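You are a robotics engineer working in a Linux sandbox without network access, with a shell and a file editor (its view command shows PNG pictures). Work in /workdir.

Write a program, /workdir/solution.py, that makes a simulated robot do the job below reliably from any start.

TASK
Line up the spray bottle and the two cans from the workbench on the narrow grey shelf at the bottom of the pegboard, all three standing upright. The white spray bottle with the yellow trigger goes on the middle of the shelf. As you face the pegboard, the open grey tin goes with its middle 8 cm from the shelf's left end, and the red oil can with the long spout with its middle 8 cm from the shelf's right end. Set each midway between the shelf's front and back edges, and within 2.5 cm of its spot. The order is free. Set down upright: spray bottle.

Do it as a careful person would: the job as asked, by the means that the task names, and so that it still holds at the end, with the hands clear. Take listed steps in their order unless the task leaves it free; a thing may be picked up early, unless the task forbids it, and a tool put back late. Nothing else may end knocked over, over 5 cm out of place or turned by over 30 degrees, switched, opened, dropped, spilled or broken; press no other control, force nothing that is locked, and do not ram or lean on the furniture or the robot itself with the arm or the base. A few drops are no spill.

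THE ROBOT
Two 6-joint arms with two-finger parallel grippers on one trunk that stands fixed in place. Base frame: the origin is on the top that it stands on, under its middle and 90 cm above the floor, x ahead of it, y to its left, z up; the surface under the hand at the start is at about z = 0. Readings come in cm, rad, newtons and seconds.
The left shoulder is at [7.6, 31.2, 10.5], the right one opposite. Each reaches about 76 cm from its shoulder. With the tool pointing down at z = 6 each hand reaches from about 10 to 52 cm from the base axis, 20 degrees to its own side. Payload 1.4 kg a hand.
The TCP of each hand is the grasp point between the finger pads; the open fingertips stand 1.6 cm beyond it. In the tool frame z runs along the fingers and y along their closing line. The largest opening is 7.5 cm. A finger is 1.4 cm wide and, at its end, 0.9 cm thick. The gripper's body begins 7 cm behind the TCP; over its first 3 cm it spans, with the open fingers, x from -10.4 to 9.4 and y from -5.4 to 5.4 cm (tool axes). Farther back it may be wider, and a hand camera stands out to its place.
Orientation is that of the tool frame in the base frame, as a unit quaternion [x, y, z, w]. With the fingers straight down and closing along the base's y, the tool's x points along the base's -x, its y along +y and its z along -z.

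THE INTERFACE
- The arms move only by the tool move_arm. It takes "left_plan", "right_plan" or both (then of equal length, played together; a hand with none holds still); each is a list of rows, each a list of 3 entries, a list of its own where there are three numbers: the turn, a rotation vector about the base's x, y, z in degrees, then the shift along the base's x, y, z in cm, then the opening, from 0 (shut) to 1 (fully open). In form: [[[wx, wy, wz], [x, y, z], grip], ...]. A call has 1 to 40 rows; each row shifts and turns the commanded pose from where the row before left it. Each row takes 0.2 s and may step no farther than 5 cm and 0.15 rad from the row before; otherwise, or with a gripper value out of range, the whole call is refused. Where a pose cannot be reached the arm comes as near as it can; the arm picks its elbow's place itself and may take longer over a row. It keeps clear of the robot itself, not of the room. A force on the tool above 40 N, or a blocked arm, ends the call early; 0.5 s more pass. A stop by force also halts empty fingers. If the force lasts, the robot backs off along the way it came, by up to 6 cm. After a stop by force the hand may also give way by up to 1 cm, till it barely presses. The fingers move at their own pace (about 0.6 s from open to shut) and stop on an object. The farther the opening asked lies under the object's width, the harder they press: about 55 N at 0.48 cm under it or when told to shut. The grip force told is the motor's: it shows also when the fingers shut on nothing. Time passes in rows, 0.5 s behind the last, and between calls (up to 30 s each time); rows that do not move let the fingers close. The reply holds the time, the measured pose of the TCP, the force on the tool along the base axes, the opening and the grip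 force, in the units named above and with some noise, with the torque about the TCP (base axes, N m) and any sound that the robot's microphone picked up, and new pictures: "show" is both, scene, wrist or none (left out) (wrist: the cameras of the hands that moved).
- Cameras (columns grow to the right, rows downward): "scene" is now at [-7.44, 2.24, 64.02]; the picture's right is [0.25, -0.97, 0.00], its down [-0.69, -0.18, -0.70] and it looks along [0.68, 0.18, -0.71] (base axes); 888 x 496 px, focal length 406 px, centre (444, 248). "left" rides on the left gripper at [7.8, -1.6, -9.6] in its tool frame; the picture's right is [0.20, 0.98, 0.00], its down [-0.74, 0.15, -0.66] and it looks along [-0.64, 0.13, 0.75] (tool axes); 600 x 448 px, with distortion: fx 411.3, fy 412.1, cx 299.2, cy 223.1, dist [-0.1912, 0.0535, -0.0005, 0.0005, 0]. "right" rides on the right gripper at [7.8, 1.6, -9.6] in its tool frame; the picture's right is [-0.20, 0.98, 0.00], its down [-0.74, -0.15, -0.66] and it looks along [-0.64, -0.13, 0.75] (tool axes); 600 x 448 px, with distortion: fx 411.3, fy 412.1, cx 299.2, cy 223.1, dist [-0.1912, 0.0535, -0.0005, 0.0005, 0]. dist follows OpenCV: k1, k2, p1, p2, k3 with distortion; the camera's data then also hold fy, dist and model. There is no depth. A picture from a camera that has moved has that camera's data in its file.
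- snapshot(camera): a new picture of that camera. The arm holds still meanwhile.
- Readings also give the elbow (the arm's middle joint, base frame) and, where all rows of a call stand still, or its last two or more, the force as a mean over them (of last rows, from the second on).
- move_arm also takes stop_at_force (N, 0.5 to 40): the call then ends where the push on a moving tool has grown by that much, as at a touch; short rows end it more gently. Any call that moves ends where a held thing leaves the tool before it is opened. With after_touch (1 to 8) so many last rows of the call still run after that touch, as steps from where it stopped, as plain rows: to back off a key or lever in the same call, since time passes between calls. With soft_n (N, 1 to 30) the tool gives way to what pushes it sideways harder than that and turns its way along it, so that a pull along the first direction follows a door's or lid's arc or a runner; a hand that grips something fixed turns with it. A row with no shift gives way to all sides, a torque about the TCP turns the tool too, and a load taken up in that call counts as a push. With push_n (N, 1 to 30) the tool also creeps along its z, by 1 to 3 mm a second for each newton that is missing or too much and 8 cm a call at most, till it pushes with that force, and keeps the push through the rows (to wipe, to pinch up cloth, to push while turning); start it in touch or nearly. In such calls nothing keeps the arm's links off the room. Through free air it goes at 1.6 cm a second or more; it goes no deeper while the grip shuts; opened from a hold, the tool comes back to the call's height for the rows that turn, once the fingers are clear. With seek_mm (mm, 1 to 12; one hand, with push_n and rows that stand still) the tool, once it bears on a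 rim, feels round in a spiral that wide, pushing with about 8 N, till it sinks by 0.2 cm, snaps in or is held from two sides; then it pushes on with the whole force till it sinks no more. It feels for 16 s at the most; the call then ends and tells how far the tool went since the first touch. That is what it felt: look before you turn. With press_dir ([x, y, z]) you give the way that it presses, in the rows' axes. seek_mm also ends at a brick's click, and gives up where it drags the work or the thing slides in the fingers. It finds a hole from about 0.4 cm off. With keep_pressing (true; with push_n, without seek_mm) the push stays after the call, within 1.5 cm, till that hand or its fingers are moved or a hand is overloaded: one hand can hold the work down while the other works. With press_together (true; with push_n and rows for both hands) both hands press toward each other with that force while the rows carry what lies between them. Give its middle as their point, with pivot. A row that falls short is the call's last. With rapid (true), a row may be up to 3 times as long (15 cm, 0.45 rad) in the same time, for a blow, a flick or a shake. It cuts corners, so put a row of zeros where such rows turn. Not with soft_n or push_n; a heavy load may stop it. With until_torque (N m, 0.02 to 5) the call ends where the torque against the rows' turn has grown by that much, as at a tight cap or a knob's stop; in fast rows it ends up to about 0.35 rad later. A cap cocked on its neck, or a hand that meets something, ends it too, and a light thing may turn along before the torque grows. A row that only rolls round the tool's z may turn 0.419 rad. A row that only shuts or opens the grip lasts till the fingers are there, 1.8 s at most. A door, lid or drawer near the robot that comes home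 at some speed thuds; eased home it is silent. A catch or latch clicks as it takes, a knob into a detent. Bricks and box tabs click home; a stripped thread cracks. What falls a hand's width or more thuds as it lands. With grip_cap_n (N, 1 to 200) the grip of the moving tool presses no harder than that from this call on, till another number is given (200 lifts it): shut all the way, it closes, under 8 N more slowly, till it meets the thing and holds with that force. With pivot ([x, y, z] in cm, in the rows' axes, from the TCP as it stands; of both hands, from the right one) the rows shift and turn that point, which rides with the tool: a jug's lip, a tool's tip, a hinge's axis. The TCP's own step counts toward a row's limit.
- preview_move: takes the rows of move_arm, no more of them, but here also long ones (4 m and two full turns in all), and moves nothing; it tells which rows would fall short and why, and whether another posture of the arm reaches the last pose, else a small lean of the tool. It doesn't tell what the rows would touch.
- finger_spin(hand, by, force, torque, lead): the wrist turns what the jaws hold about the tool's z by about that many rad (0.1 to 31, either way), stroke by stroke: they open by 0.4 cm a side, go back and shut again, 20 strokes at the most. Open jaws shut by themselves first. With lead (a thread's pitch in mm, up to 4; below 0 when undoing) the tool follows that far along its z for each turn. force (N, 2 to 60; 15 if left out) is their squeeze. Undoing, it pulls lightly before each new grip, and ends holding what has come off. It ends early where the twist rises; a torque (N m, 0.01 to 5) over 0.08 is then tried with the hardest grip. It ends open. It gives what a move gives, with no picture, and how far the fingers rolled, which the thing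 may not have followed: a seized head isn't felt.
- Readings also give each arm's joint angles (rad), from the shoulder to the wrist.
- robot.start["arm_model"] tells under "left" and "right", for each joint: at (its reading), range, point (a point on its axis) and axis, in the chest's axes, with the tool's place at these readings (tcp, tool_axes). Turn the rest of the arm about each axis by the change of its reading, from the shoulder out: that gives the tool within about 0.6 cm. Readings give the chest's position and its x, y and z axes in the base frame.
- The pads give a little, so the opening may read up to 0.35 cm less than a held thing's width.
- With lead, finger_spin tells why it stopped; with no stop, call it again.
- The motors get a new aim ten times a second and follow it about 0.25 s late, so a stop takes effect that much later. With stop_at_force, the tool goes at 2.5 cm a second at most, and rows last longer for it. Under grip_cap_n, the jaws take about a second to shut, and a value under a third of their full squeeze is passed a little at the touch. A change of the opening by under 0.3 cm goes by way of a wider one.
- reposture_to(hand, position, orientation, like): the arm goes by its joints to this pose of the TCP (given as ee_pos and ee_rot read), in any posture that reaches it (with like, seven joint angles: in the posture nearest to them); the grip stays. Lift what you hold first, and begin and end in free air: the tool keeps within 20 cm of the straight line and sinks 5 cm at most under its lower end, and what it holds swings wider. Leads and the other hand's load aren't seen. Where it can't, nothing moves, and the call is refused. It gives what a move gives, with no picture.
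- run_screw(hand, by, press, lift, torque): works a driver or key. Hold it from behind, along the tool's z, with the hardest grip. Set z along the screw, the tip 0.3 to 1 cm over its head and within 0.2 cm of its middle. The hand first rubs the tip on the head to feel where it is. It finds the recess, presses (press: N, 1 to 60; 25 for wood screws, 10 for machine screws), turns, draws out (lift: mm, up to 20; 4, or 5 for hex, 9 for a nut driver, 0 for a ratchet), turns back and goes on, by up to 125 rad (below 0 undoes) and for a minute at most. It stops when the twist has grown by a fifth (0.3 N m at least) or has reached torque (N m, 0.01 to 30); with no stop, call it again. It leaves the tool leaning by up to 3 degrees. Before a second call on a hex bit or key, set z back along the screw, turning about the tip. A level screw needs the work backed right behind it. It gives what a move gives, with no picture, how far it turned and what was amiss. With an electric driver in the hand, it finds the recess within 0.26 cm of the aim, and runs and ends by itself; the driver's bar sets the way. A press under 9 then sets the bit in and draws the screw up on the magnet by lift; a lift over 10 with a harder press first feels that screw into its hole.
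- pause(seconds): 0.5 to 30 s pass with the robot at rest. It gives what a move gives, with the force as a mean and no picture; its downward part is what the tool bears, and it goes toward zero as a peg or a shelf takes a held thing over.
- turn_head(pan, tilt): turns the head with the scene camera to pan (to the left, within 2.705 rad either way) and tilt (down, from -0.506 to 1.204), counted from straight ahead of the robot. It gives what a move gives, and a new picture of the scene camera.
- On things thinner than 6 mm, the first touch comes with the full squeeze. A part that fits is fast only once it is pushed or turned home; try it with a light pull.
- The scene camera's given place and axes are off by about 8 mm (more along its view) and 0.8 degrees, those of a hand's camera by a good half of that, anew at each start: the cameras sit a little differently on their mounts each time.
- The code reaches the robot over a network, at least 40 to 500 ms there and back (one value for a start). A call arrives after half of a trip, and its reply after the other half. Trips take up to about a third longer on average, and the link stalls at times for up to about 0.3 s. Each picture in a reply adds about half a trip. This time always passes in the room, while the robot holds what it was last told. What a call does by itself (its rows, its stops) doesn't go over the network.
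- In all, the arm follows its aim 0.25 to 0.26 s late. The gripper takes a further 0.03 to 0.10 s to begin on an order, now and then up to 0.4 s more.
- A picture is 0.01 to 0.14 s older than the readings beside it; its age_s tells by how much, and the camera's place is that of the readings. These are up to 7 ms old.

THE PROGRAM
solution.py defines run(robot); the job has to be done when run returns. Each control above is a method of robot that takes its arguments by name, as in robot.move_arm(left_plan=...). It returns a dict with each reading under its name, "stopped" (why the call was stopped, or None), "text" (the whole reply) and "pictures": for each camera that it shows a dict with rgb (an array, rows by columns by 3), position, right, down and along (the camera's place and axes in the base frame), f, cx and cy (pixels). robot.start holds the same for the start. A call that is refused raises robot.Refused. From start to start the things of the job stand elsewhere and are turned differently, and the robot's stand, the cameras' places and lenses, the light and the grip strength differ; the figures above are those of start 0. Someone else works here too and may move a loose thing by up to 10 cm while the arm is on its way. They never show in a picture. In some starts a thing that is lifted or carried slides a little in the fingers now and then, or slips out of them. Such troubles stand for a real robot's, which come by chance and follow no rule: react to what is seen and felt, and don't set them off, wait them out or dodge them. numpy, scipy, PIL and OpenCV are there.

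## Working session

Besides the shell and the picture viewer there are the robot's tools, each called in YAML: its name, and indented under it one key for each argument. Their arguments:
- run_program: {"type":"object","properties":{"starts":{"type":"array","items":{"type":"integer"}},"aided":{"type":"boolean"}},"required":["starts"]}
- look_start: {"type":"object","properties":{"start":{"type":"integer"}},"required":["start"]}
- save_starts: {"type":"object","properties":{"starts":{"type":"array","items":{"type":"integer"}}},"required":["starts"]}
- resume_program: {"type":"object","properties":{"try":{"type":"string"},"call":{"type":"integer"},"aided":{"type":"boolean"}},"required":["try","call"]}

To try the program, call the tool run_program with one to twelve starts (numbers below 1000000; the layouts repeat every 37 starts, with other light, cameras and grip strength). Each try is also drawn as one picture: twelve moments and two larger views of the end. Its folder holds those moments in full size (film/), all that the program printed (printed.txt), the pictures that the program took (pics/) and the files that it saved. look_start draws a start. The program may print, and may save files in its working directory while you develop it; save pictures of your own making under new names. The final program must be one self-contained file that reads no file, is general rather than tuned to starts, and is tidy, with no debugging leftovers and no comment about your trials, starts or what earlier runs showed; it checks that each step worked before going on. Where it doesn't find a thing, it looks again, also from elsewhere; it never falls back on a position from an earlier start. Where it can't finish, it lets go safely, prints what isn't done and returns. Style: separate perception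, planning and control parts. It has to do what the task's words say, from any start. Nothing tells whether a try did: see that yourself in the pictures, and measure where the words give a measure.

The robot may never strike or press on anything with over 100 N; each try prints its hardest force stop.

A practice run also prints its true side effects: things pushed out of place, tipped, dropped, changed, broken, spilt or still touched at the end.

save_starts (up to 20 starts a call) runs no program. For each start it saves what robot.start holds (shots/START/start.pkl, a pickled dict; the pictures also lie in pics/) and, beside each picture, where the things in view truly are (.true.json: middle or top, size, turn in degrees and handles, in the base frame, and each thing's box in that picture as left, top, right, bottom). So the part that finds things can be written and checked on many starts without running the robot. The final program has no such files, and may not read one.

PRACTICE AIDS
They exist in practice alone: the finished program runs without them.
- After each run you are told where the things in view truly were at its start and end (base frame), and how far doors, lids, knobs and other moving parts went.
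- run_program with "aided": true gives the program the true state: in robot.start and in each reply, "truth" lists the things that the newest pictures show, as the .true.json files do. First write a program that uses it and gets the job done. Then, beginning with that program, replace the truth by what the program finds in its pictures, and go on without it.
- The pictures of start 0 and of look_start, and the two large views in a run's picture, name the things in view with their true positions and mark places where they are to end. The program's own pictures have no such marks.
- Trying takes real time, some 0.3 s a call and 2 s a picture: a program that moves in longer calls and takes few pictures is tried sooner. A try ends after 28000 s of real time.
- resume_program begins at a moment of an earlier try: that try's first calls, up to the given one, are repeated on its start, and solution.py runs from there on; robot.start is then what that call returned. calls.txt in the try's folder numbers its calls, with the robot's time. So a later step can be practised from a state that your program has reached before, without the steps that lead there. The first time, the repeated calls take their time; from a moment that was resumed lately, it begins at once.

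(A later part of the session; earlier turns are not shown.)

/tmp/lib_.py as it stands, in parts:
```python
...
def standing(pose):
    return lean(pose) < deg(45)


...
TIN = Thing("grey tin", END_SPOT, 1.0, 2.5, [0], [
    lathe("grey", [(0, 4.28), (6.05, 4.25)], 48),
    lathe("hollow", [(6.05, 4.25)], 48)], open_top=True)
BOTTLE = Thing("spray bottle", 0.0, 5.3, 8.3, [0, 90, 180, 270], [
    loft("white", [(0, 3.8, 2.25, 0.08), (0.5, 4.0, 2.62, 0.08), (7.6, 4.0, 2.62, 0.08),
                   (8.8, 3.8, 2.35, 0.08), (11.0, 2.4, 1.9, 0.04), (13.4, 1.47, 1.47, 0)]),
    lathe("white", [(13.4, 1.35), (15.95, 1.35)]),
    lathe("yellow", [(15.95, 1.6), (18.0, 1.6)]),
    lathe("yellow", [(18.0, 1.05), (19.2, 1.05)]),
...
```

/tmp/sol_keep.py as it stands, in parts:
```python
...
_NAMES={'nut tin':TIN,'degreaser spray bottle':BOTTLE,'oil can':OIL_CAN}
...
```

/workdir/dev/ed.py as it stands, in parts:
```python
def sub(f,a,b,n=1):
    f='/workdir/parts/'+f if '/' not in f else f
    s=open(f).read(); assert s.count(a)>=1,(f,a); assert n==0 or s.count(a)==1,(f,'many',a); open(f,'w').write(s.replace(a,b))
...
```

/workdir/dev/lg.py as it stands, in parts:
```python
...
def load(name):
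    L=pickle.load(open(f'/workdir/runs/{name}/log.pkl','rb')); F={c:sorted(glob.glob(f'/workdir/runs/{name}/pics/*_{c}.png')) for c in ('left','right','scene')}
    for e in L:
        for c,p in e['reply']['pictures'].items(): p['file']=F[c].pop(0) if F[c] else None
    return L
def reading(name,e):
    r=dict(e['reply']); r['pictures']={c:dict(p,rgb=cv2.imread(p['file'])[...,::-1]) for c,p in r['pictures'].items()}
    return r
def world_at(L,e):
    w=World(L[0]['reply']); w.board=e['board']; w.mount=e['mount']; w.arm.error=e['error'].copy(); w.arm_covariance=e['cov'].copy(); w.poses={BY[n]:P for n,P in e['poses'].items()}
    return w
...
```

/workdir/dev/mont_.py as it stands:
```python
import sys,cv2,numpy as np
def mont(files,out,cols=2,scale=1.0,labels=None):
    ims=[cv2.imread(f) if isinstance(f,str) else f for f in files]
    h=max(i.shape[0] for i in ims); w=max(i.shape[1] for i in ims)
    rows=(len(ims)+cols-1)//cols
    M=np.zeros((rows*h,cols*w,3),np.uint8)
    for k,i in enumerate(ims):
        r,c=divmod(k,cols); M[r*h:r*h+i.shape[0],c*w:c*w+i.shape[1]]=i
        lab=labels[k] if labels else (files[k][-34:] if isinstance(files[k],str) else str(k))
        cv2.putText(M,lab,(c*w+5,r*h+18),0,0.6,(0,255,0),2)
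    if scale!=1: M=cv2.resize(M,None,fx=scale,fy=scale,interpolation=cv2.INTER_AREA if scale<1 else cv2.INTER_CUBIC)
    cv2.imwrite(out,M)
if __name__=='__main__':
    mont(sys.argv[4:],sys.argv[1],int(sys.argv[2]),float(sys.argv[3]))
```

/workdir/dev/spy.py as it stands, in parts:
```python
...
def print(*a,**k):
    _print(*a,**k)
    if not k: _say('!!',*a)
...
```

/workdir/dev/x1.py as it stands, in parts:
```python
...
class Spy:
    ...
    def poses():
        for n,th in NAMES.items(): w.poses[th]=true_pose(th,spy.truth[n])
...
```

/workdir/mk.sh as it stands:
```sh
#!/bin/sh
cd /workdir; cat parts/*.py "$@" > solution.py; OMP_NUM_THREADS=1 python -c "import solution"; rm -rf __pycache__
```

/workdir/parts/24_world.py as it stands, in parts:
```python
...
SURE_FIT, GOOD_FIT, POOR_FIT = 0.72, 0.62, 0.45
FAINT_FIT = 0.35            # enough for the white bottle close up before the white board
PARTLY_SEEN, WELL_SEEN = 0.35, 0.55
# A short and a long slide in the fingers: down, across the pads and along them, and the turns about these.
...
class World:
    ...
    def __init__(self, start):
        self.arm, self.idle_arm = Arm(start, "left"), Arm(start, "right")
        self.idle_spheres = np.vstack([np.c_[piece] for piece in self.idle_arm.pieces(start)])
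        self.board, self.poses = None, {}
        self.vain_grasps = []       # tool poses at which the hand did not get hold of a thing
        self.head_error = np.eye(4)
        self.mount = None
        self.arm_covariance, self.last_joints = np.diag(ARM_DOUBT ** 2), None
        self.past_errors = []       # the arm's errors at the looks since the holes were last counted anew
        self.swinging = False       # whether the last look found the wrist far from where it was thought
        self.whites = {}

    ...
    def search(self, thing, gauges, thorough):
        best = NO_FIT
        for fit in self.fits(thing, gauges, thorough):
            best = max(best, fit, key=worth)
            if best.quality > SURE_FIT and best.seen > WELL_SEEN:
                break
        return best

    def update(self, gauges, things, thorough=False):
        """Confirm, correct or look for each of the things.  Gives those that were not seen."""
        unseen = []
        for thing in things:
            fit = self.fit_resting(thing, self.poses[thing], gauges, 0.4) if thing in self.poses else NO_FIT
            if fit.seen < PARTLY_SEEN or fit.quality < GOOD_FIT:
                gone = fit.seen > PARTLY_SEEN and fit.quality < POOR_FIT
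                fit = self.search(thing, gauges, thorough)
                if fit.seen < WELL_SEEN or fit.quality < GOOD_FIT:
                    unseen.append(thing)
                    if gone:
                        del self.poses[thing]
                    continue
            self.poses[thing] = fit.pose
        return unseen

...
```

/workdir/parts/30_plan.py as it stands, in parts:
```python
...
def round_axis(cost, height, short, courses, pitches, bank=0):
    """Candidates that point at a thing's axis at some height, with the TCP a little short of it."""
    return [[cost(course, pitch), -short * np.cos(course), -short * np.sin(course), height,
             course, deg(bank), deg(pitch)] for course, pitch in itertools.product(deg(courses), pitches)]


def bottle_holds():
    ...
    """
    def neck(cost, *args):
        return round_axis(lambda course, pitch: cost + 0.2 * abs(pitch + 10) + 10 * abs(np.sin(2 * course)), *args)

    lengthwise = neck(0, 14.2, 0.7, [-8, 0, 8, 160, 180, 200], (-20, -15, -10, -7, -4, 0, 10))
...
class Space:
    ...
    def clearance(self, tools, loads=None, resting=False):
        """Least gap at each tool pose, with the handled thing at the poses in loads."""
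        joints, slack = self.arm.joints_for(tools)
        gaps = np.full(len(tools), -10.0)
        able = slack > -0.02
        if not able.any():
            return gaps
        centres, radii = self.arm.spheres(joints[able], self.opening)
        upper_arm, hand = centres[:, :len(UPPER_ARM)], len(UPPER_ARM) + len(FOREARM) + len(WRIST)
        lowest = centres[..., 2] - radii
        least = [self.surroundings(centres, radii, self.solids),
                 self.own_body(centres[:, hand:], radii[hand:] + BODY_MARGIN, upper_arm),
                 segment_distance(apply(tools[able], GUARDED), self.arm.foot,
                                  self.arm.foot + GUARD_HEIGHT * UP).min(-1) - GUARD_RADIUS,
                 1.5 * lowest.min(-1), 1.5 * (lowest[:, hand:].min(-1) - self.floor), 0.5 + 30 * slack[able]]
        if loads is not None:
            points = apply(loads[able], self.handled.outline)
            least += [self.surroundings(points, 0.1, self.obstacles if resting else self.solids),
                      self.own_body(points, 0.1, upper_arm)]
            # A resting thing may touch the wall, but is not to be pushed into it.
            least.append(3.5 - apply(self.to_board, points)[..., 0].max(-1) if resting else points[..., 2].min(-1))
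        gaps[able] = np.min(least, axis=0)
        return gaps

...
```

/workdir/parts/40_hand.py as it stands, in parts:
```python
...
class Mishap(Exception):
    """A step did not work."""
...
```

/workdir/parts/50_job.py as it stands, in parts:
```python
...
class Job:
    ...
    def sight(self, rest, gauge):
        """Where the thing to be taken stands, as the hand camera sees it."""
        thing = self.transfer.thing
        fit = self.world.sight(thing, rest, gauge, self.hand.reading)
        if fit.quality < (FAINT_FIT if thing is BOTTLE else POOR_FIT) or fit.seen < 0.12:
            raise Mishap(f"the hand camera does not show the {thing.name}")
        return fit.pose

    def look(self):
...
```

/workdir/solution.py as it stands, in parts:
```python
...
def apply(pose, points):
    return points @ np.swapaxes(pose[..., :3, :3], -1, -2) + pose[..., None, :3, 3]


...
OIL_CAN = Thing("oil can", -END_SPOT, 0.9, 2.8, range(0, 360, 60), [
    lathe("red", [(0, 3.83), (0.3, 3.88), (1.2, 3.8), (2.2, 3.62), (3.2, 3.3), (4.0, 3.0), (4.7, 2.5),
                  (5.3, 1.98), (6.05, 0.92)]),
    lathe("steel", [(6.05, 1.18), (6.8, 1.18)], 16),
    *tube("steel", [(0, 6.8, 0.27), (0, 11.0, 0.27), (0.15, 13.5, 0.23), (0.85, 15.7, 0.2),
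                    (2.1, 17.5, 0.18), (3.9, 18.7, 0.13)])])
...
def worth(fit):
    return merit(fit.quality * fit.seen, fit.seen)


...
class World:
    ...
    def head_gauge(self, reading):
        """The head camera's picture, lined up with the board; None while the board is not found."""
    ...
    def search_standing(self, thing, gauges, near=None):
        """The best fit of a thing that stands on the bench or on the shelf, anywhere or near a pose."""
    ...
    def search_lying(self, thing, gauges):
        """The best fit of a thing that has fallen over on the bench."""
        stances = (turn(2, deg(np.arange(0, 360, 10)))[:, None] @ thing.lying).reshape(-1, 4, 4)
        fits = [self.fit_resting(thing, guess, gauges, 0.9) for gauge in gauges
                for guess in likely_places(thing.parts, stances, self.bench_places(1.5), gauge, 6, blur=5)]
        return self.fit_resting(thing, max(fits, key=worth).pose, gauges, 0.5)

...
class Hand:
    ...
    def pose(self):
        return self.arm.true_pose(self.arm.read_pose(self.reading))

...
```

```bash
cd /workdir && cat dev/tip2.py && cat dev/spy.py && cat dev/a9.py && cat parts/40_hand.py && ls runs | tail -8
```

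```text
# ---- dev: lay a thing on its side first (MODES picks the kind of pose)
_choose2=choose_transfer; _T={}
def _wanted(w,th,P):
    old=w.poses[th]; w.poses[th]=P
    c=[(access_cost(w,h,P[None],h.grasps,there=True)[0]+h.costs).min() for h in HOLDS[th]]; w.poses[th]=old
    return int(np.argmin(c)) if np.isfinite(c).any() else -1
def choose_transfer(w,things):
    if _T.get('forgot'):
        th=_T['th']
        if th in w.poses and standing(w.poses[th]) and _T.get('lay'): raise SystemExit
        _T['lay']=True
        return _choose2(w,[t for t in things if t is th])
    rng=_T['rng']=np.random.default_rng(int(abs(w.poses[TIN][0,3])*1000)); mode=_T['mode']=MODES[rng.integers(len(MODES))]; th=_T['th']=BOTTLE if mode in('tail','shallow') else OIL_CAN
    B=inverse(w.board); p=None
    for _ in range(400):
        if th is BOTTLE:
            stop=w.board@shift([rng.uniform(-28,-9),rng.uniform(-32,2),0])@turn(2,rng.uniform(0,6.28)); d=_T['dir']=rng.choice([90,-90])
            F=stop@turn(2,deg(d))@shift([2.6,0,0]); end=F@turn(1,deg(95))@inverse(F)@stop; pts=apply(end,th.outline); b=apply(B,pts)
            if b[:,0].max()>0 or b[:,1].max()>9 or any(o.gap(apply(inverse(w.poses[o]),pts)).min()<6 for o in (TIN,OIL_CAN)): continue
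            if _wanted(w,th,th.lowered(end))!={'shallow':3,'tail':4}[mode]: continue
            holds=HOLDS[th][:1]
        else:
            a=rng.choice([-1,1])*(np.pi/2+rng.normal(0,.15)) if mode=='wall' else rng.uniform(0,6.28)
            stop=w.board@shift([rng.uniform(-15,-9) if mode=='wall' else rng.uniform(-32,-8),rng.uniform(-30,-5),0])@turn(2,a)@th.lying[rng.integers(5)]
            pts=np.vstack([apply(stop,th.outline),apply(shift([9.*(mode=='wall'),0,0])@stop,th.outline)])
            if any(o.gap(apply(inverse(w.poses[o]),pts)).min()<7 for o in (TIN,BOTTLE)): continue
            holds=HOLDS[th][1:2]
        t=Targets(w,th,stop[None],np.zeros(1)); t.holds=holds; p=t.best_transfer(w.poses[th])
        if p and p.cost<200: break
        p=None
    _say('== setup',mode,p and _co(p.target@p.grasp)); _print('setup',mode,bool(p))
    if p is None: raise SystemExit
    return p
_rel=Job.release
def _release(self):
    if _T.get('forgot'): return _rel(self)
    _T['forgot']=True; th=self.transfer.thing; w=self.world
    if th is BOTTLE:
        P=w.poses[th]; F=P@turn(2,deg(_T['dir']))@shift([2.3,0,0]); T=self.hand.pose
        try: self.hand.follow([shift([0,0,.8])@F@turn(1,deg(a))@inverse(F)@T for a in np.linspace(2,26,8)],0.8)
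        except Mishap: pass
        self.hand.set_opening(7.5); self.grip=None; self.way_out=self.hand.pose@shift([0,0,-5])
    else: _rel(self)
    self.back_out()
    if _T['mode']=='wall':
        with suppress(Mishap):
            c=apply(w.poses[th],np.array([0,0,3.3]))[0]; to=apply(w.board,np.array([-6.6,0,0]))[0][0]
            self.hand.set_opening(4.0); self.travel(tool_pose([c[0]-8,c[1],4.2,0,0,deg(36)]))
            self.way_out=self.hand.pose; self.hand.follow([tool_pose([to,c[1],4.2,0,0,deg(36)])],0.6,stop_at_force=20)
        self.back_out()
    w.poses.pop(th,None)
Job.release=_release
MOST_MISHAPS=4; MOST_SEARCHES=1
_run2=run
def run(robot):
    try: _run2(robot)
    except SystemExit: pass


# ---- dev: logging
import pickle, time, sys, traceback
_NAMES={'nut tin':TIN,'degreaser spray bottle':BOTTLE,'oil can':OIL_CAN}
_out=open('log.txt','w'); _log=[]; _S={'truth':{},'n':0,'job':None}
def _say(*a): print(*a,file=_out,flush=True)
def _co(P):
    c=tool_coords(P); c[3:]=np.degrees(c[3:]); return c.round(1)
def _where():
    f=sys._getframe(2); names=[]
    while f:
        if isinstance(f.f_locals.get('self'),Job): names.append(f.f_code.co_name+':%d'%f.f_lineno)
        f=f.f_back
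    return '/'.join(n.split(':')[0] for n in names[::-1][1:])
def _note(r):
    for x in r.get('truth') or []: _S['truth'][x['name']]=dict(x,n=_S['n'])
class _Spy:
    def __init__(s,robot): s.r=robot; s.start=robot.start; s.Refused=robot.Refused; _note(robot.start); s.keep('start',{},robot.start,'')
    def keep(s,name,k,r,tag):
        j=_S['job']; slim={a:b for a,b in r.items() if a not in('pictures','text')}
        slim['pictures']={c:{a:b for a,b in p.items() if a!='rgb'} for c,p in r.get('pictures',{}).items()}
        st={} if j is None else dict(command=j.hand.command,lead=j.hand.lead,weight=j.hand.weight,opening=j.hand.opening,error=j.world.arm.error.copy(),mount=j.world.mount,board=j.world.board,grip=j.grip,thing=j.transfer and j.transfer.thing.name,grasp=j.transfer and j.transfer.grasp,poses={t.name:P for t,P in j.world.poses.items()},cov=j.world.arm_covariance.copy())
        _log.append(dict(n=_S['n'],tag=tag,call=name,rows=len(k.get('left_plan',[])),reply=slim,truth=dict(_S['truth']),**st))
    def __getattr__(s,n):
        def f(**k):
            r=getattr(s.r,n)(**k); _S['n']+=1; _note(r); tag=_where(); s.keep(n,k,r,tag); j=_S['job']
            snd=[l for l in r['text'].split('\n') if 'sound' in l or 'heard' in l or 'out of reach' in l]
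            P=j.world.tool(r)
            _say(_S['n'],'t%.0f'%r['t'],tag,'rows',len(k.get('left_plan',[])),k.get('show',''),_co(P),'w',r['left_grip_width'],'lead',np.degrees(j.hand.lead).round(1),'F',np.round(r['left_contact_force']),r['stopped'] or '',*snd)
            return r
        return f
def _vs(th,P):
    t=_S['truth'].get([n for n,x in _NAMES.items() if x is th][0]); sh=_S['truth'].get('pegboard shelf'); b=_S['job'].world.board
    if t is None: return ''
    c=apply(P,np.array([-.8*(th is BOTTLE),0,th.height/2]))[0]
    off=0 if sh is None else np.r_[b[:2,3]-np.array(sh['top'][:2])-[5,0],0]
    return 'err %s tilt %.1f/%d yaw %.0f true %s%s'%((c-off-t['centre']).round(2),np.degrees(lean(P)),t['tilt'],np.degrees(wrap(heading(P)-deg(t['yaw']))),t['centre'],'' if t['n']==_S['n'] else ' OLD')
def _wrap(cls,name,show):
    old=getattr(cls,name)
    def new(self,*a,**k):
        t0=time.time(); r=old(self,*a,**k); s=show(self,a,r)
        if s: _say('     ',name,s,'%.1fs'%(time.time()-t0))
        return r
    setattr(cls,name,new)
_fit=lambda w,a,f:'%s q%.2f s%.2f %s'%(a[0].name[:3],f.quality,f.seen,_vs(a[0],f.pose))
_wrap(World,'sight',_fit); _wrap(World,'search',lambda w,a,f:_fit(w,a,f) if a[2] or f.quality>.6 and f.seen>.5 else '')
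_wrap(World,'sight_held',lambda w,a,f:_fit(w,a,f)+' ng%d grip %s'%(len(a[2]),(difference(inverse(f.pose)@w.tool(a[3]),_S['job'].transfer.grasp)*[1,1,1,57.3,57.3,57.3]).round(1)))
_wrap(World,'fit_resting',lambda w,a,f:_fit(w,a,f) if a[3]==0.4 and (f.quality<0.7 or f.seen<.5) else '')
_wrap(World,'hand_gauge',lambda w,a,g:'holes %d doubt %s'%(_S['holes'],(w.tool_doubt(a[0])*[1,1,1,57.3,57.3,57.3]).round(1)))
_reg=register
def register(*a):
    r=_reg(*a); _S['holes']=0 if r is None else r[2]; return r
_choose=choose_transfer
def choose_transfer(w,things):
    p=_choose(w,things)
    if p: _say('== transfer',p.thing.name,'cost %.0f'%p.cost,_co(w.poses[p.thing]@p.grasp),'->',_co(p.target@p.grasp))
    return p
_print=print
def print(*a,**k):
    _print(*a,**k)
    if not k: _say('!!',*a)
_init=Job.__init__
def _new_init(self,robot): _init(self,robot); _S['job']=self
Job.__init__=_new_init
_run=run
def run(robot):
    np.set_printoptions(suppress=True,precision=2,linewidth=200)
    try: _run(_Spy(robot))
    except Exception: _say(traceback.format_exc()); raise
    finally: pickle.dump(_log,open('log.pkl','wb'))
from lg import *
ims=[]
for name in sys.argv[1:]:
    L=load(name); ks=[k for k,e in enumerate(L) if 'left' in e['reply']['pictures'] and e['tag'].startswith('advance/pick') and k+1<len(L) and 'survey' in L[k+1]['tag'] and e.get('grip') is None]
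    for k in ks[:1]:
        e=L[k]; r=reading(name,e); w=world_at(L,e); w.arm.error=L[k+1]['error']; th=BY[e['thing']]; P=w.poses[th]
        g=w.hand_gauge(r); f=w.sight(th,P,g,r); im=show(g.view)
        for Q,c in((P,(255,0,0)),(f.pose,(0,255,0))): dots(im,g.view.project(apply(Q,outline(th.parts,Q,g.view).points)),c)
        ims.append(im); print(name,k,f.quality,f.seen)
        j=max(j for j in range(k) if 'scene' in L[j]['reply']['pictures'] and L[j]['tag'].endswith('survey/look')); r=reading(name,L[j]); g=w.head_gauge(r); im=show(g.view)
        px=g.view.project(apply(P,outline(th.parts,P,g.view).points)); c=px.mean(0).astype(int); im2=cv2.resize(im[c[1]-56:c[1]+56,c[0]-75:c[0]+75],None,fx=4,fy=4,interpolation=cv2.INTER_CUBIC); dots(im2,(px-c+[75.4,56.4])*4,(255,0,0)); ims.append(im2)
mont(ims,'/tmp/a.png',2)


# =============================================================================
# Control
# =============================================================================

class Mishap(Exception):
    """A step did not work."""


class Hand:
    """Moves the working arm through true poses and keeps its latest readings."""

    MOST_ROWS = 40
    FRICTION, MOST_LEAD, MOST_LAG = deg(1.5), deg(3.0), 4.5

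    def __init__(self, robot, arm):
        self.robot, self.arm = robot, arm
        self.reading = dict(robot.start)
        self.command = arm.read_pose(self.reading)
        self.opening, self.weight = FULL_OPENING, 0.0
        # The joints come to rest short of their command, which therefore lies this much beyond.
        self.lead = np.zeros(6)
        self.adrift = False         # whether the robot's own command may differ from the reckoned one

    def sensed(self, name):
        return self.reading[f"{self.arm.side}_{name}"]

    @property
    def pose(self):
        return self.arm.true_pose(self.arm.read_pose(self.reading))

    @property
    def out_of_reach(self):
        return "out of reach" in self.reading["text"]

    def bear(self, weight):
        self.weight, self.lead = weight, np.zeros(6)

    def aims(self, poses):
        """The joint angles to ask for, so that the tool with its load truly comes to the poses."""
        joints = self.arm.joints_for(poses)[0]
        return joints - self.arm.sag(joints, self.weight) + self.lead

    def play(self, commands, **options):
        """Send commanded poses as rows."""
        for first in range(0, len(commands), self.MOST_ROWS):
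            batch = [self.command, *commands[first:first + self.MOST_ROWS]]
            rows = [[np.degrees(step[3:]).tolist(), step[:3].tolist(), self.opening / FULL_OPENING]
                    for step in map(difference, batch[1:], batch)]
            try:
                self.reading.update(self.robot.move_arm(**{self.arm.side + "_plan": rows}, **options))
            except self.robot.Refused as refusal:
                raise Mishap(f"a move was refused ({refusal})") from refusal
            # After a call that ends early, the rows go on from where the arm has got to.
            self.adrift |= self.out_of_reach
            early = self.reading["stopped"] or self.out_of_reach
            self.command = self.arm.read_pose(self.reading) if early else batch[-1]
            lag = difference(batch[-1], self.arm.frames(self.aims(self.pose))[-1])
            if self.reading["stopped"] or np.linalg.norm(lag * METRIC) > self.MOST_LAG:
                self.lead = np.zeros(6)
                raise Mishap(f"a move ended early ({self.reading['stopped'] or 'the arm fell short'})")

    def follow(self, route, pace, **options):
        """Go through tool poses, easing in and out, at up to pace cm a row."""
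        if self.adrift:
            self.lead = np.zeros(6)
        route = np.array([self.pose, *route])
        steps = np.array(list(map(difference, route[1:], route)))
        way = np.r_[0, np.cumsum(np.linalg.norm(steps * METRIC, axis=1) + 1e-6)]
        lag = self.arm.solve(self.command)[0] - self.aims(self.pose)
        count = int((way[-1] + 30 * np.linalg.norm(lag)) / pace) + 3
        speed = np.minimum(np.minimum(np.arange(count) + 0.5, count - 0.5 - np.arange(count)), 2.5)
        shares = np.cumsum(speed) / speed.sum()
        stops = np.interp(shares * way[-1], way, np.arange(len(way)))
        begun = np.minimum(stops.astype(int), len(steps) - 1)
        poses = np.array([nudge(route[k], (stop - k) * steps[k]) for k, stop in zip(begun, stops)])
        self.play(self.arm.frames(self.aims(poses) + np.outer(1 - shares, lag))[-1], **options)

    def trim_command(self):
        """Correct the reckoned command: in free air it lies no farther off than friction explains."""
        rest = self.aims(self.pose) - self.lead
        lag = np.clip(self.arm.solve(self.command)[0] - rest, -self.FRICTION, self.FRICTION)
        self.command, self.adrift = self.arm.frames(rest + lag)[-1], self.out_of_reach

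    def settle(self, pose, tolerance):
        """Make up for what the joints' friction leaves."""
        for _ in range(3):
            if np.linalg.norm(difference(pose, self.pose) * METRIC * [1, 1, 1, 0.6, 0.6, 0.6]) < tolerance:
                return
            miss = self.arm.joints_for(pose)[0] - self.arm.joints_for(self.pose)[0]
            self.lead = np.clip(self.lead + 0.8 * miss, -self.MOST_LEAD, self.MOST_LEAD)
            step = difference(self.arm.frames(self.aims(pose))[-1], self.command)
            self.play([nudge(self.command, share * step) for share in (0.4, 0.8, 1.0)])

    def move(self, pose, pace, tolerance):
        self.follow([pose], pace)
        if self.adrift:
            self.trim_command()
        self.settle(pose, tolerance)

    def set_opening(self, opening):
        self.opening = opening
        self.play([self.command] * 2)

    def look(self, cameras):
        self.play([self.command], show=cameras)
        return self.reading
041_start226
043_start219
044_start1
044_start12
044_start19
044_start24
044_start30
044_start8
```

```bash
cd /workdir/dev && cat lg.py && cat > /tmp/t.py <<'E'
import sys; sys.path.insert(0,'/workdir/dev')
from lg import *
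import time
name='044_start30'
L=load(name)
js=[j for j,e in enumerate(L) if 'scene' in e['reply']['pictures'] and e['tag'].endswith('survey/look')]
for j in js[1:]:
    e=L[j]; r=reading(name,e); w=world_at(L,e); g=w.head_gauge(r); w.poses.pop(OIL_CAN,None)
    t0=time.time(); a=w.search_standing(OIL_CAN,[g]); t1=time.time(); b=w.search_lying(OIL_CAN,[g]); t2=time.time()
    print(j,'stand q%.2f s%.2f w%.3f'%(a.quality,a.seen,worth(a)),a.pose[:3,3].round(1),'%.1fs'%(t1-t0),'| lie q%.2f s%.2f w%.3f'%(b.quality,b.seen,worth(b)),apply(b.pose,OIL_CAN.middle).round(1),'%.1fs'%(t2-t1),e['truth']['oil can']['centre'],e['truth']['oil can']['tilt'])
E
cd /workdir && ./mk.sh && cp solution.py /tmp/cur.py && cd dev && OMP_NUM_THREADS=1 python /tmp/t.py; cd /workdir; cp dev/bak/final_041.py solution.py
```

```text
from w import *
from mont_ import mont
np.set_printoptions(suppress=True,precision=2,linewidth=200)
D=np.array([1,1,1,57.3,57.3,57.3]); BY={t.name:t for t in THINGS}; TN={x:n for n,x in NAMES.items()}
def load(name):
    L=pickle.load(open(f'/workdir/runs/{name}/log.pkl','rb')); F={c:sorted(glob.glob(f'/workdir/runs/{name}/pics/*_{c}.png')) for c in ('left','right','scene')}
    for e in L:
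        for c,p in e['reply']['pictures'].items(): p['file']=F[c].pop(0) if F[c] else None
    return L
def reading(name,e):
    r=dict(e['reply']); r['pictures']={c:dict(p,rgb=cv2.imread(p['file'])[...,::-1]) for c,p in r['pictures'].items()}
    return r
def world_at(L,e):
    w=World(L[0]['reply']); w.board=e['board']; w.mount=e['mount']; w.arm.error=e['error'].copy(); w.arm_covariance=e['cov'].copy(); w.poses={BY[n]:P for n,P in e['poses'].items()}
    return w
def show(v,gamma=0.7): return np.ascontiguousarray((255*(v.rgb/255)**gamma).astype(np.uint8)[...,::-1])
def dots(im,px,c=(0,255,0),r=1):
    for q in px:
        if np.abs(q).max()<5000: cv2.circle(im,tuple(q.round().astype(int).tolist()),r,c,-1)
def co(P):
    c=tool_coords(P); c[3:]=np.degrees(c[3:]); return c.round(1)
60 stand q0.72 s1.00 w0.321 [18.6  4.3  0. ] 1.1s | lie q0.87 s1.00 w0.468 [[24.8  5.3  1.8]] 22.3s [26.1, 5.4, 1.8] 102
82 stand q0.72 s1.00 w0.322 [18.6  4.3  0. ] 1.1s | lie q0.87 s1.00 w0.469 [[24.8  5.3  1.9]] 24.4s [26.1, 5.4, 1.8] 102
```

```bash
cd /workdir && cat dev/ed.py && cat > /tmp/e.py <<'E'
import sys; sys.path.insert(0,'/workdir/dev')
from ed import *
sub('24_world.py','''        self.vain_grasps = []       # tool poses at which the hand did not get hold of a thing
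''','''        self.vain_grasps = []       # tool poses at which the hand did not get hold of a thing
        self.doubted = set()        # things that were not as they had seemed from afar
''')
sub('24_world.py','''            if best.quality > SURE_FIT and best.seen > WELL_SEEN:
                break
        return best
''','''            if best.quality > SURE_FIT and best.seen > WELL_SEEN and thing not in self.doubted:
                break
        return best
''')
sub('24_world.py','''            if fit.seen < PARTLY_SEEN or fit.quality < GOOD_FIT:
''','''            if fit.seen < PARTLY_SEEN or fit.quality < GOOD_FIT or (thorough and thing in self.doubted):
''')
sub('24_world.py','''FAINT_FIT = 0.35            # enough for the white bottle close up before the white board
''','''FAINT_FIT = 0.35            # enough close up for the white bottle, or for a thing that lies
''')
sub('50_job.py','''        if fit.quality < (FAINT_FIT if thing is BOTTLE else POOR_FIT) or fit.seen < 0.12:
            raise Mishap(f"the hand camera does not show the {thing.name}")
        return fit.pose
''','''        if fit.quality < (POOR_FIT if standing(rest) and thing is not BOTTLE else FAINT_FIT) or fit.seen < 0.12:
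            self.world.doubted.add(thing)
            raise Mishap(f"the hand camera does not show the {thing.name}")
        self.world.doubted.discard(thing)
        return fit.pose
''')
E
python /tmp/e.py; awk 'length>112{print FILENAME": "FNR": "length}' parts/*.py
```

```text
def sub(f,a,b,n=1):
    f='/workdir/parts/'+f if '/' not in f else f
    s=open(f).read(); assert s.count(a)>=1,(f,a); assert n==0 or s.count(a)==1,(f,'many',a); open(f,'w').write(s.replace(a,b))
def between(f,a,b,new):
    f='/workdir/parts/'+f if '/' not in f else f
    s=open(f).read(); i=s.index(a); j=s.index(b,i) if b else len(s); open(f,'w').write(s[:i]+new+s[j:])
parts/30_plan.py: 91: 115
parts/30_plan.py: 182: 115
```

```bash
cd /workdir && cat > /tmp/e.py <<'E'
import sys; sys.path.insert(0,'/workdir/dev')
from ed import *
sub('30_plan.py','''    def neck(cost, *args):
        return round_axis(lambda course, pitch: cost + 0.2 * abs(pitch + 10) + 10 * abs(np.sin(2 * course)), *args)
''','''    def neck(base, *ways):
        return round_axis(lambda course, pitch: base + 0.2 * abs(pitch + 10) + 10 * abs(np.sin(2 * course)),
                          *ways)
''')
sub('30_plan.py','''            # A resting thing may touch the wall, but is not to be pushed into it.
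            least.append(3.5 - apply(self.to_board, points)[..., 0].max(-1) if resting else points[..., 2].min(-1))
''','''            # A resting thing may touch the wall, but is not to be pushed into it.
            from_wall = 3.5 - apply(self.to_board, points)[..., 0]
            least.append((from_wall if resting else points[..., 2]).min(-1))
''')
sub('/workdir/dev/tip2.py',"np.random.default_rng(int(abs(w.poses[TIN][0,3])*1000))","np.random.default_rng(int(abs(w.poses[OIL_CAN][0,3])*0)+SEED)")
sub('/workdir/dev/tip2.py',"for o in (TIN,OIL_CAN))","for o in (TIN,OIL_CAN) if o in w.poses)")
sub('/workdir/dev/tip2.py',"for o in (TIN,BOTTLE))","for o in (TIN,BOTTLE) if o in w.poses)")
sub('/workdir/dev/tip2.py',"int(abs(w.poses[OIL_CAN][0,3])*0)+SEED","int(abs(w.poses[OIL_CAN][0,3])*1000)")
sub('/workdir/dev/tip2.py',"        if th in w.poses and standing(w.poses[th]) and _T.get('lay'): raise SystemExit\n        _T['lay']=True\n","        if th in w.poses and standing(w.poses[th]) and _S['truth'][[n for n,x in _NAMES.items() if x is th][0]]['tilt']<20: raise SystemExit\n")
E
python /tmp/e.py; for s in 1 8 12 19 24 30; do echo "== $s"; grep -E "==|!!" runs/044_start$s/log.txt | head -12; done; cat dev/p1.py; cat dev/a5.py
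```

```text
== 1
== setup open [ 25.    3.3   2.8 -80.7  -4.9  47.9]
!! Looking again: a move ended early (stopped in row 8 (left hand): the held thing left the tool; the commanded pose is now the measured one).
!! Looking again: the oil can is not in the fingers.
!! Looking again: the oil can is not where it was thought to be.
== setup wall None
== 8
== setup wall None
== 12
== setup wall [ 43.    9.4   2.8 -61.3   4.9  39.9]
== transfer oil can cost 186 [ 50.9   8.3   2.7 -46.1  20.2  39.7] -> [  39.     1.5    8.4 -150.     0.   144. ]
!! Looking again: the hand camera does not show the oil can.
== transfer oil can cost 201 [ 50.8   8.3   2.8 -45.8  20.7  40.2] -> [  39.     1.5    8.4 -150.     0.   144. ]
!! Looking again: the hand camera does not show the oil can.
== transfer oil can cost 218 [ 50.8   8.3   2.9 -45.8  20.7  40.7] -> [  39.     1.5    8.4 -150.     0.   144. ]
!! Looking again: the hand camera does not show the oil can.
== transfer oil can cost 237 [ 50.7   8.2   2.9 -45.6  20.8  41. ] -> [  39.     1.5    8.4 -150.     0.   144. ]
!! Looking again: the hand camera does not show the oil can.
!! Not done: the grey tin does not stand on its spot.
!! Not done: the spray bottle does not stand on its spot.
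!! Not done: the oil can does not stand on its spot.
== 19
== 24
== setup open None
== 30
== setup open [ 23.6   5.6   2.8   2.1  -0.  116. ]
== transfer oil can cost 21 [ 18.6   4.3   9.5 -36.4   0.   15. ] -> [46.8 15.9 35.3 30.2  0.  15. ]
!! Looking again: the hand camera does not show the oil can.
import time; t0=time.time()
from w import *
np.set_printoptions(suppress=True,precision=1,linewidth=200)
def co(P):
    c=tool_coords(P); c[3:]=np.degrees(c[3:]); return c
def pinfo(space,path,load):
    if not path: return 'NO ROUTE'
    T=np.array(path)
    g=space.clearance(T,None if load is None else T@load,load is not None and not standing(T[0]@load))
    return 'n%d %.1f'%(len(path),g.min())
def simulate(w,todo,routes=True):
    home=look_poses(w)[0]; out=[]
    for _ in range(7):
        if not todo: break
        t0=time.time(); p=choose_transfer(w,todo)
        if not p: out.append('   STUCK %s %.0fs'%([t.name for t in todo],time.time()-t0)); break
        t1=time.time(); th=p.thing
        pick=w.poses[th]@p.grasp; op=opening_at(p.hold,w.poses[th]); place=p.target@p.grasp
        s=' %-4s%s h%d %2.0f %.0fs '%(th.name[:3],' ' if on_shelf(p.target) else 'STG' if standing(p.target) else 'LIE',[h.grasps is p.hold.grasps for h in HOLDS[th]].index(True),p.cost,t1-t0)+str(co(p.grasp).round(1)[[0,2,3,5]])+str(co(pick)[3:].round())+str(co(place).round())
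        if routes:
            sp=Space(w,op); ent=best_entries(Space(w,op,th),w.poses[th][None],pick[None])[0][0]; r1=plan_route(sp,home,ent)
            sp2=Space(w,p.hold.width,th)
            r2=plan_route(sp2,standing_off(w,w.poses[th])@p.grasp,standing_off(w,p.target)@p.grasp,inverse(p.grasp))
            s+=' | '+pinfo(sp,r1,None)+' | '+pinfo(sp2,r2,inverse(p.grasp))
        w.poses[th]=p.target
        if routes:
            op=opening_at(p.hold,p.target); cur=best_entries(Space(w,op,th),p.target[None],place[None])[0][0]; up=plan_rise(Space(w,op),cur,BOTTLE.height)
            sp3=Space(w,op,floor=0 if up is None else BOTTLE.height); s+=' | '+('' if up else 'NORISE ')+pinfo(sp3,plan_route(sp3,up[-1] if up else cur,home),None)+' %.0fs'%(time.time()-t1)
        out.append(s)
        if on_shelf(p.target): todo.remove(th)
    return out
if __name__=='__main__':
  print('import %.1f'%(time.time()-t0),[[len(h.grasps) for h in HOLDS[t]] for t in THINGS],[[h.width.round(1) for h in HOLDS[t]] for t in THINGS])
  for i in (map(int,sys.argv[1:]) if sys.argv[1:] else range(37)):
    w,s=true_world(i); out=simulate(w,list(THINGS),False)
    print(i,*[l for l in out if 'spr' in l or 'STUCK' in l or 'STG' in l],sep='\n  ' if len(out)>3 else ' ')
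"""realistic lying poses: which have any grasp to take them"""
from a3 import *
def case(th,seed):
    rng=np.random.default_rng(seed); i=int(rng.integers(37)); w=noisy(i,int(rng.integers(len(E))),rng)
    for t in THINGS:
        if t is not th: w.poses[t]=shelf_spot(w,t)
    while True:
        a=rng.uniform(0,2*np.pi); b=a+rng.normal(0,1.2); r=rng.uniform(4,24)
        x,y=np.array([-22,-6] if th is BOTTLE else [-17,-18] if th is OIL_CAN else [-20,0])+rng.normal(0,4,2)+r*np.array([np.cos(b),np.sin(b)])
        k=int(rng.choice(4,p=[.08,.42,.08,.42])) if th is BOTTLE else int(rng.choice(5,p=[.32,.12,.12,.12,.32])) if th is OIL_CAN else 0
        P=shift([x,y,0])@turn(2,a)@th.lying[k]; over=apply(P,th.points)[:,0].max()-2
        if over>0 and rng.random()<.5: a=np.sign(np.sin(a))*(np.pi/2-rng.normal(.15,.1)); P=shift([x,y,0])@turn(2,a)@th.lying[k]
        P=shift([min(0,2.0-apply(P,th.points)[:,0].max()),0,0])@P
        if y<9 and np.linalg.norm(apply(w.board@P,th.points)[:,:2]-w.arm.foot[:2],axis=1).min()>5: break
    w.poses[th]=w.board@P
    return w,'i%d mid %s foot %s head %4.0f roll %d'%(i,apply(P,th.middle)[0,:2].round(),(w.arm.foot-w.board[:3,3])[:2].round(),np.degrees(wrap(a)),k)
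def takes(w,th,holds): return [(access_cost(w,h,w.poses[th][None],h.grasps,there=True)[0]).min() for h in holds]
if __name__=='__main__':
  th={'oil':OIL_CAN,'bot':BOTTLE,'tin':TIN}[sys.argv[1]]; n=int(sys.argv[2]); full=len(sys.argv)>3; tk=ok=0
  print([(len(h.grasps),h.width.round(1)) for h in HOLDS[th]])
  for seed in range(n):
    w,d=case(th,seed); c=takes(w,th,HOLDS[th]); t=np.isfinite(c).any(); tk+=t; s=''
    if t and full:
        t0=time.time(); out=simulate(w,[th],False); good=in_place(w,th); ok+=good
        if not good: print(seed,d,np.round(c),'BAD',' '.join(l[5:15] for l in out),'%.0fs'%(time.time()-t0),flush=True)
    if not t: print(seed,d,'no take',flush=True)
  print('== take',tk,'ok',ok,'of',n)
```

```bash
cd /workdir && echo "MODES=['wall','open']" > /tmp/m.py; ./mk.sh dev/spy.py /tmp/m.py dev/tip2.py; python -c "import ast;ast.parse(open('solution.py').read())"
```

```text
(no output)
```

run_program:
  starts: [12,30,2,5]
  aided: true

```text
start 12: the program ran to its end; ended at 272 s after 110 calls; force stops 0; side effects: none; picture: runs/045_start12/film.png
truly, at the start (base frame, cm): degreaser spray bottle middle [44.8, 29.9, 11.2], turned 0.0 degrees; pegboard shelf top [52.7, 37.0, 25.8], turned -90.0 degrees; nut tin middle [44.1, 41.2, 3.0], turned 86.0 degrees; oil can middle [38.1, 14.9, 9.4], turned -107.0 degrees; bench scale tare button middle [38.7, -35.5, 1.9], slid to -0.0 (shut 0.0, open 0.2); bench scale middle [47.3, -30.0, 0.9], turned -90.0 degrees; clogged sanding disc middle [30.0, -14.5, 0.1], turned -60.0 degrees; ink pad lid middle [36.6, -48.9, 0.2], turned to 180.0 degrees (shut 0.0, open 180.0); ink pad middle [36.6, -56.0, 0.7], turned 0.0 degrees; degreaser spray bottle trigger middle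 [41.7, 29.9, 18.0], turned to -0.0 degrees (shut 0.0, open 20.0); measuring jug middle [47.8, -69.0, 7.3], turned -120.0 degrees
truly, at the end (base frame, cm): degreaser spray bottle middle [44.8, 29.9, 11.2], turned 0.0 degrees; pegboard shelf top [52.7, 37.0, 25.8], turned -90.0 degrees; nut tin middle [44.1, 41.2, 3.0], turned 86.0 degrees; oil can middle [33.2, 5.3, 9.4], turned -134.0 degrees; bench scale tare button middle [38.7, -35.5, 1.9], slid to -0.0 (shut 0.0, open 0.2); bench scale middle [47.3, -30.0, 0.9], turned -90.0 degrees; socket switch middle [58.4, -35.5, 18.7], turned to -7.0 degrees (shut -7.0, open 7.0); clogged sanding disc middle [30.0, -14.5, 0.1], turned -60.0 degrees; ink pad lid middle [36.6, -48.9, 0.2], turned to 180.0 degrees (shut 0.0, open 180.0); degreaser spray bottle trigger middle [41.7, 29.9, 18.0], turned to -0.0 degrees (shut 0.0, open 20.0); ink pad middle [36.6, -56.0, 0.7], turned 0.0 degrees; measuring jug middle [47.8, -69.0, 7.3], turned -120.0 degrees; blue backing pad middle [47.3, -27.0, 55.0], turned 30.0 degrees
truly, parts that move: bench scale tare button slides from 0 (shut) to 2 (open) mm: -0 at the start, -0 to -0 on the way, -0 at the end; ink pad lid turns from 0 (shut) to 180 (open) degrees: 180 at the start, 180 to 180 on the way, 180 at the end; degreaser spray bottle trigger turns from 0 (shut) to 20 (open) degrees: -0 at the start, -0 to -0 on the way, -0 at the end; socket switch turns from -7 (shut) to 7 (open) degrees: -7 at the start, -7 to -7 on the way, -7 at the end; second socket switch turns from -7 (shut) to 7 (open) degrees: 7 at the start, 7 to 7 on the way, 7 at the end
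setup open True

start 30: the program ran to its end; ended at 12 s after 7 calls; force stops 0; side effects: none; picture: runs/045_start30/film.png
truly, at the start (base frame, cm): degreaser spray bottle middle [28.5, 18.5, 11.2], turned 0.0 degrees; pegboard shelf top [47.7, 32.0, 25.8], turned -90.0 degrees; nut tin middle [34.4, 36.6, 3.0], turned -98.0 degrees; oil can middle [42.6, -1.3, 9.4], turned 165.0 degrees; bench scale middle [42.3, -35.0, 0.9], turned -90.0 degrees; clogged sanding disc middle [25.0, -19.5, 0.1], turned -60.0 degrees; bench scale tare button middle [33.7, -40.5, 1.9], slid to -0.0 (shut 0.0, open 0.2); degreaser spray bottle trigger middle [25.4, 18.5, 18.0], turned to -0.0 degrees (shut 0.0, open 20.0); blue backing pad middle [42.3, -32.0, 55.0], turned 30.0 degrees
truly, at the end (base frame, cm): degreaser spray bottle middle [28.5, 18.5, 11.2], turned 0.0 degrees; pegboard shelf top [47.7, 32.0, 25.8], turned -90.0 degrees; nut tin middle [34.4, 36.6, 3.0], turned -98.0 degrees; oil can middle [42.6, -1.3, 9.4], turned 165.0 degrees; bench scale middle [42.3, -35.0, 0.9], turned -90.0 degrees; clogged sanding disc middle [25.0, -19.5, 0.1], turned -60.0 degrees; bench scale tare button middle [33.7, -40.5, 1.9], slid to -0.0 (shut 0.0, open 0.2); degreaser spray bottle trigger middle [25.4, 18.5, 18.0], turned to -0.0 degrees (shut 0.0, open 20.0); blue backing pad middle [42.3, -32.0, 55.0], turned 30.0 degrees; masking tape middle [50.2, 63.8, 61.8], turned 79.0 degrees
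truly, parts that move: bench scale tare button slides from 0 (shut) to 2 (open) mm: -0 at the start, -0 to -0 on the way, -0 at the end; degreaser spray bottle trigger turns from 0 (shut) to 20 (open) degrees: -0 at the start, -0 to -0 on the way, -0 at the end
setup wall False

start 2: the program ran to its end; ended at 160 s after 71 calls; force stops 0; side effects: none; picture: runs/045_start2/film.png
truly, at the start (base frame, cm): degreaser spray bottle middle [30.2, 19.8, 11.2], turned 0.0 degrees; pegboard shelf top [52.7, 27.0, 25.8], turned -90.0 degrees; nut tin middle [41.2, 31.4, 3.0], turned -81.0 degrees; oil can middle [48.0, 11.7, 9.4], turned -105.0 degrees; degreaser spray bottle trigger middle [27.1, 19.8, 18.0], turned to -0.0 degrees (shut 0.0, open 20.0); clogged sanding disc middle [30.0, -24.5, 0.1], turned -60.0 degrees; bench scale middle [47.3, -40.0, 0.9], turned -90.0 degrees; bench scale tare button middle [38.7, -45.5, 1.9], slid to -0.0 (shut 0.0, open 0.2); socket switch middle [58.4, -45.5, 18.7], turned to -7.0 degrees (shut -7.0, open 7.0); ink pad lid middle [36.6, -58.9, 0.2], turned to 180.0 degrees (shut 0.0, open 180.0); rubber stamp middle [26.8, -63.0, 3.9], turned -90.0 degrees; ink pad middle [36.6, -66.0, 0.7], turned 0.0 degrees; blue backing pad middle [47.3, -37.0, 55.0], turned 30.0 degrees
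truly, at the end (base frame, cm): degreaser spray bottle middle [30.2, 19.8, 11.2], turned 0.0 degrees; pegboard shelf top [52.7, 27.0, 25.8], turned -90.0 degrees; nut tin middle [41.2, 31.4, 3.0], turned -81.0 degrees; oil can middle [41.0, 10.7, 9.4], turned -88.0 degrees; clogged sanding disc middle [30.0, -24.5, 0.1], turned -60.0 degrees; bench scale middle [47.3, -40.0, 0.9], turned -90.0 degrees; bench scale tare button middle [38.7, -45.5, 1.9], slid to -0.0 (shut 0.0, open 0.2); socket switch middle [58.4, -45.5, 18.7], turned to -7.0 degrees (shut -7.0, open 7.0); degreaser spray bottle trigger middle [27.1, 19.8, 18.0], turned to -0.0 degrees (shut 0.0, open 20.0)
truly, parts that move: degreaser spray bottle trigger turns from 0 (shut) to 20 (open) degrees: -0 at the start, -0 to -0 on the way, -0 at the end; bench scale tare button slides from 0 (shut) to 2 (open) mm: -0 at the start, -0 to -0 on the way, -0 at the end; socket switch turns from -7 (shut) to 7 (open) degrees: -7 at the start, -7 to -7 on the way, -7 at the end; ink pad lid turns from 0 (shut) to 180 (open) degrees: 180 at the start, 180 to 180 on the way, 180 at the end; second socket switch turns from -7 (shut) to 7 (open) degrees: 7 at the start, 7 to 7 on the way, 7 at the end
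setup open True
Looking again: the oil can has slid in the fingers.

start 5: the program ran to its end; ended at 14 s after 7 calls; force stops 0; side effects: none; picture: runs/045_start5/film.png
truly, at the start (base frame, cm): degreaser spray bottle middle [50.5, 12.5, 11.2], turned 0.0 degrees; pegboard shelf top [52.7, 22.0, 25.8], turned -90.0 degrees; nut tin middle [36.0, 28.8, 3.0], turned 85.0 degrees; oil can middle [51.6, 1.0, 9.4], turned 17.0 degrees; clogged sanding disc middle [30.0, -29.5, 0.1], turned -60.0 degrees; bench scale middle [47.3, -45.0, 0.9], turned -90.0 degrees; degreaser spray bottle trigger middle [47.4, 12.5, 18.0], turned to -0.0 degrees (shut 0.0, open 20.0); ink pad lid middle [36.6, -63.9, 0.2], turned to 180.0 degrees (shut 0.0, open 180.0); blue backing pad middle [47.3, -42.0, 55.0], turned 30.0 degrees; ink pad middle [36.6, -71.0, 0.7], turned 0.0 degrees
truly, at the end (base frame, cm): degreaser spray bottle middle [50.5, 12.5, 11.2], turned 0.0 degrees; pegboard shelf top [52.7, 22.0, 25.8], turned -90.0 degrees; nut tin middle [36.0, 28.8, 3.0], turned 85.0 degrees; oil can middle [51.6, 1.0, 9.4], turned 17.0 degrees; clogged sanding disc middle [30.0, -29.5, 0.1], turned -60.0 degrees; bench scale middle [47.3, -45.0, 0.9], turned -90.0 degrees; masking tape middle [55.2, 53.8, 61.8], turned 79.0 degrees; degreaser spray bottle trigger middle [47.4, 12.5, 18.0], turned to -0.0 degrees (shut 0.0, open 20.0)
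truly, parts that move: degreaser spray bottle trigger turns from 0 (shut) to 20 (open) degrees: -0 at the start, -0 to -0 on the way, -0 at the end; ink pad lid turns from 0 (shut) to 180 (open) degrees: 180 at the start, 180 to 180 on the way, 180 at the end
setup open False
```

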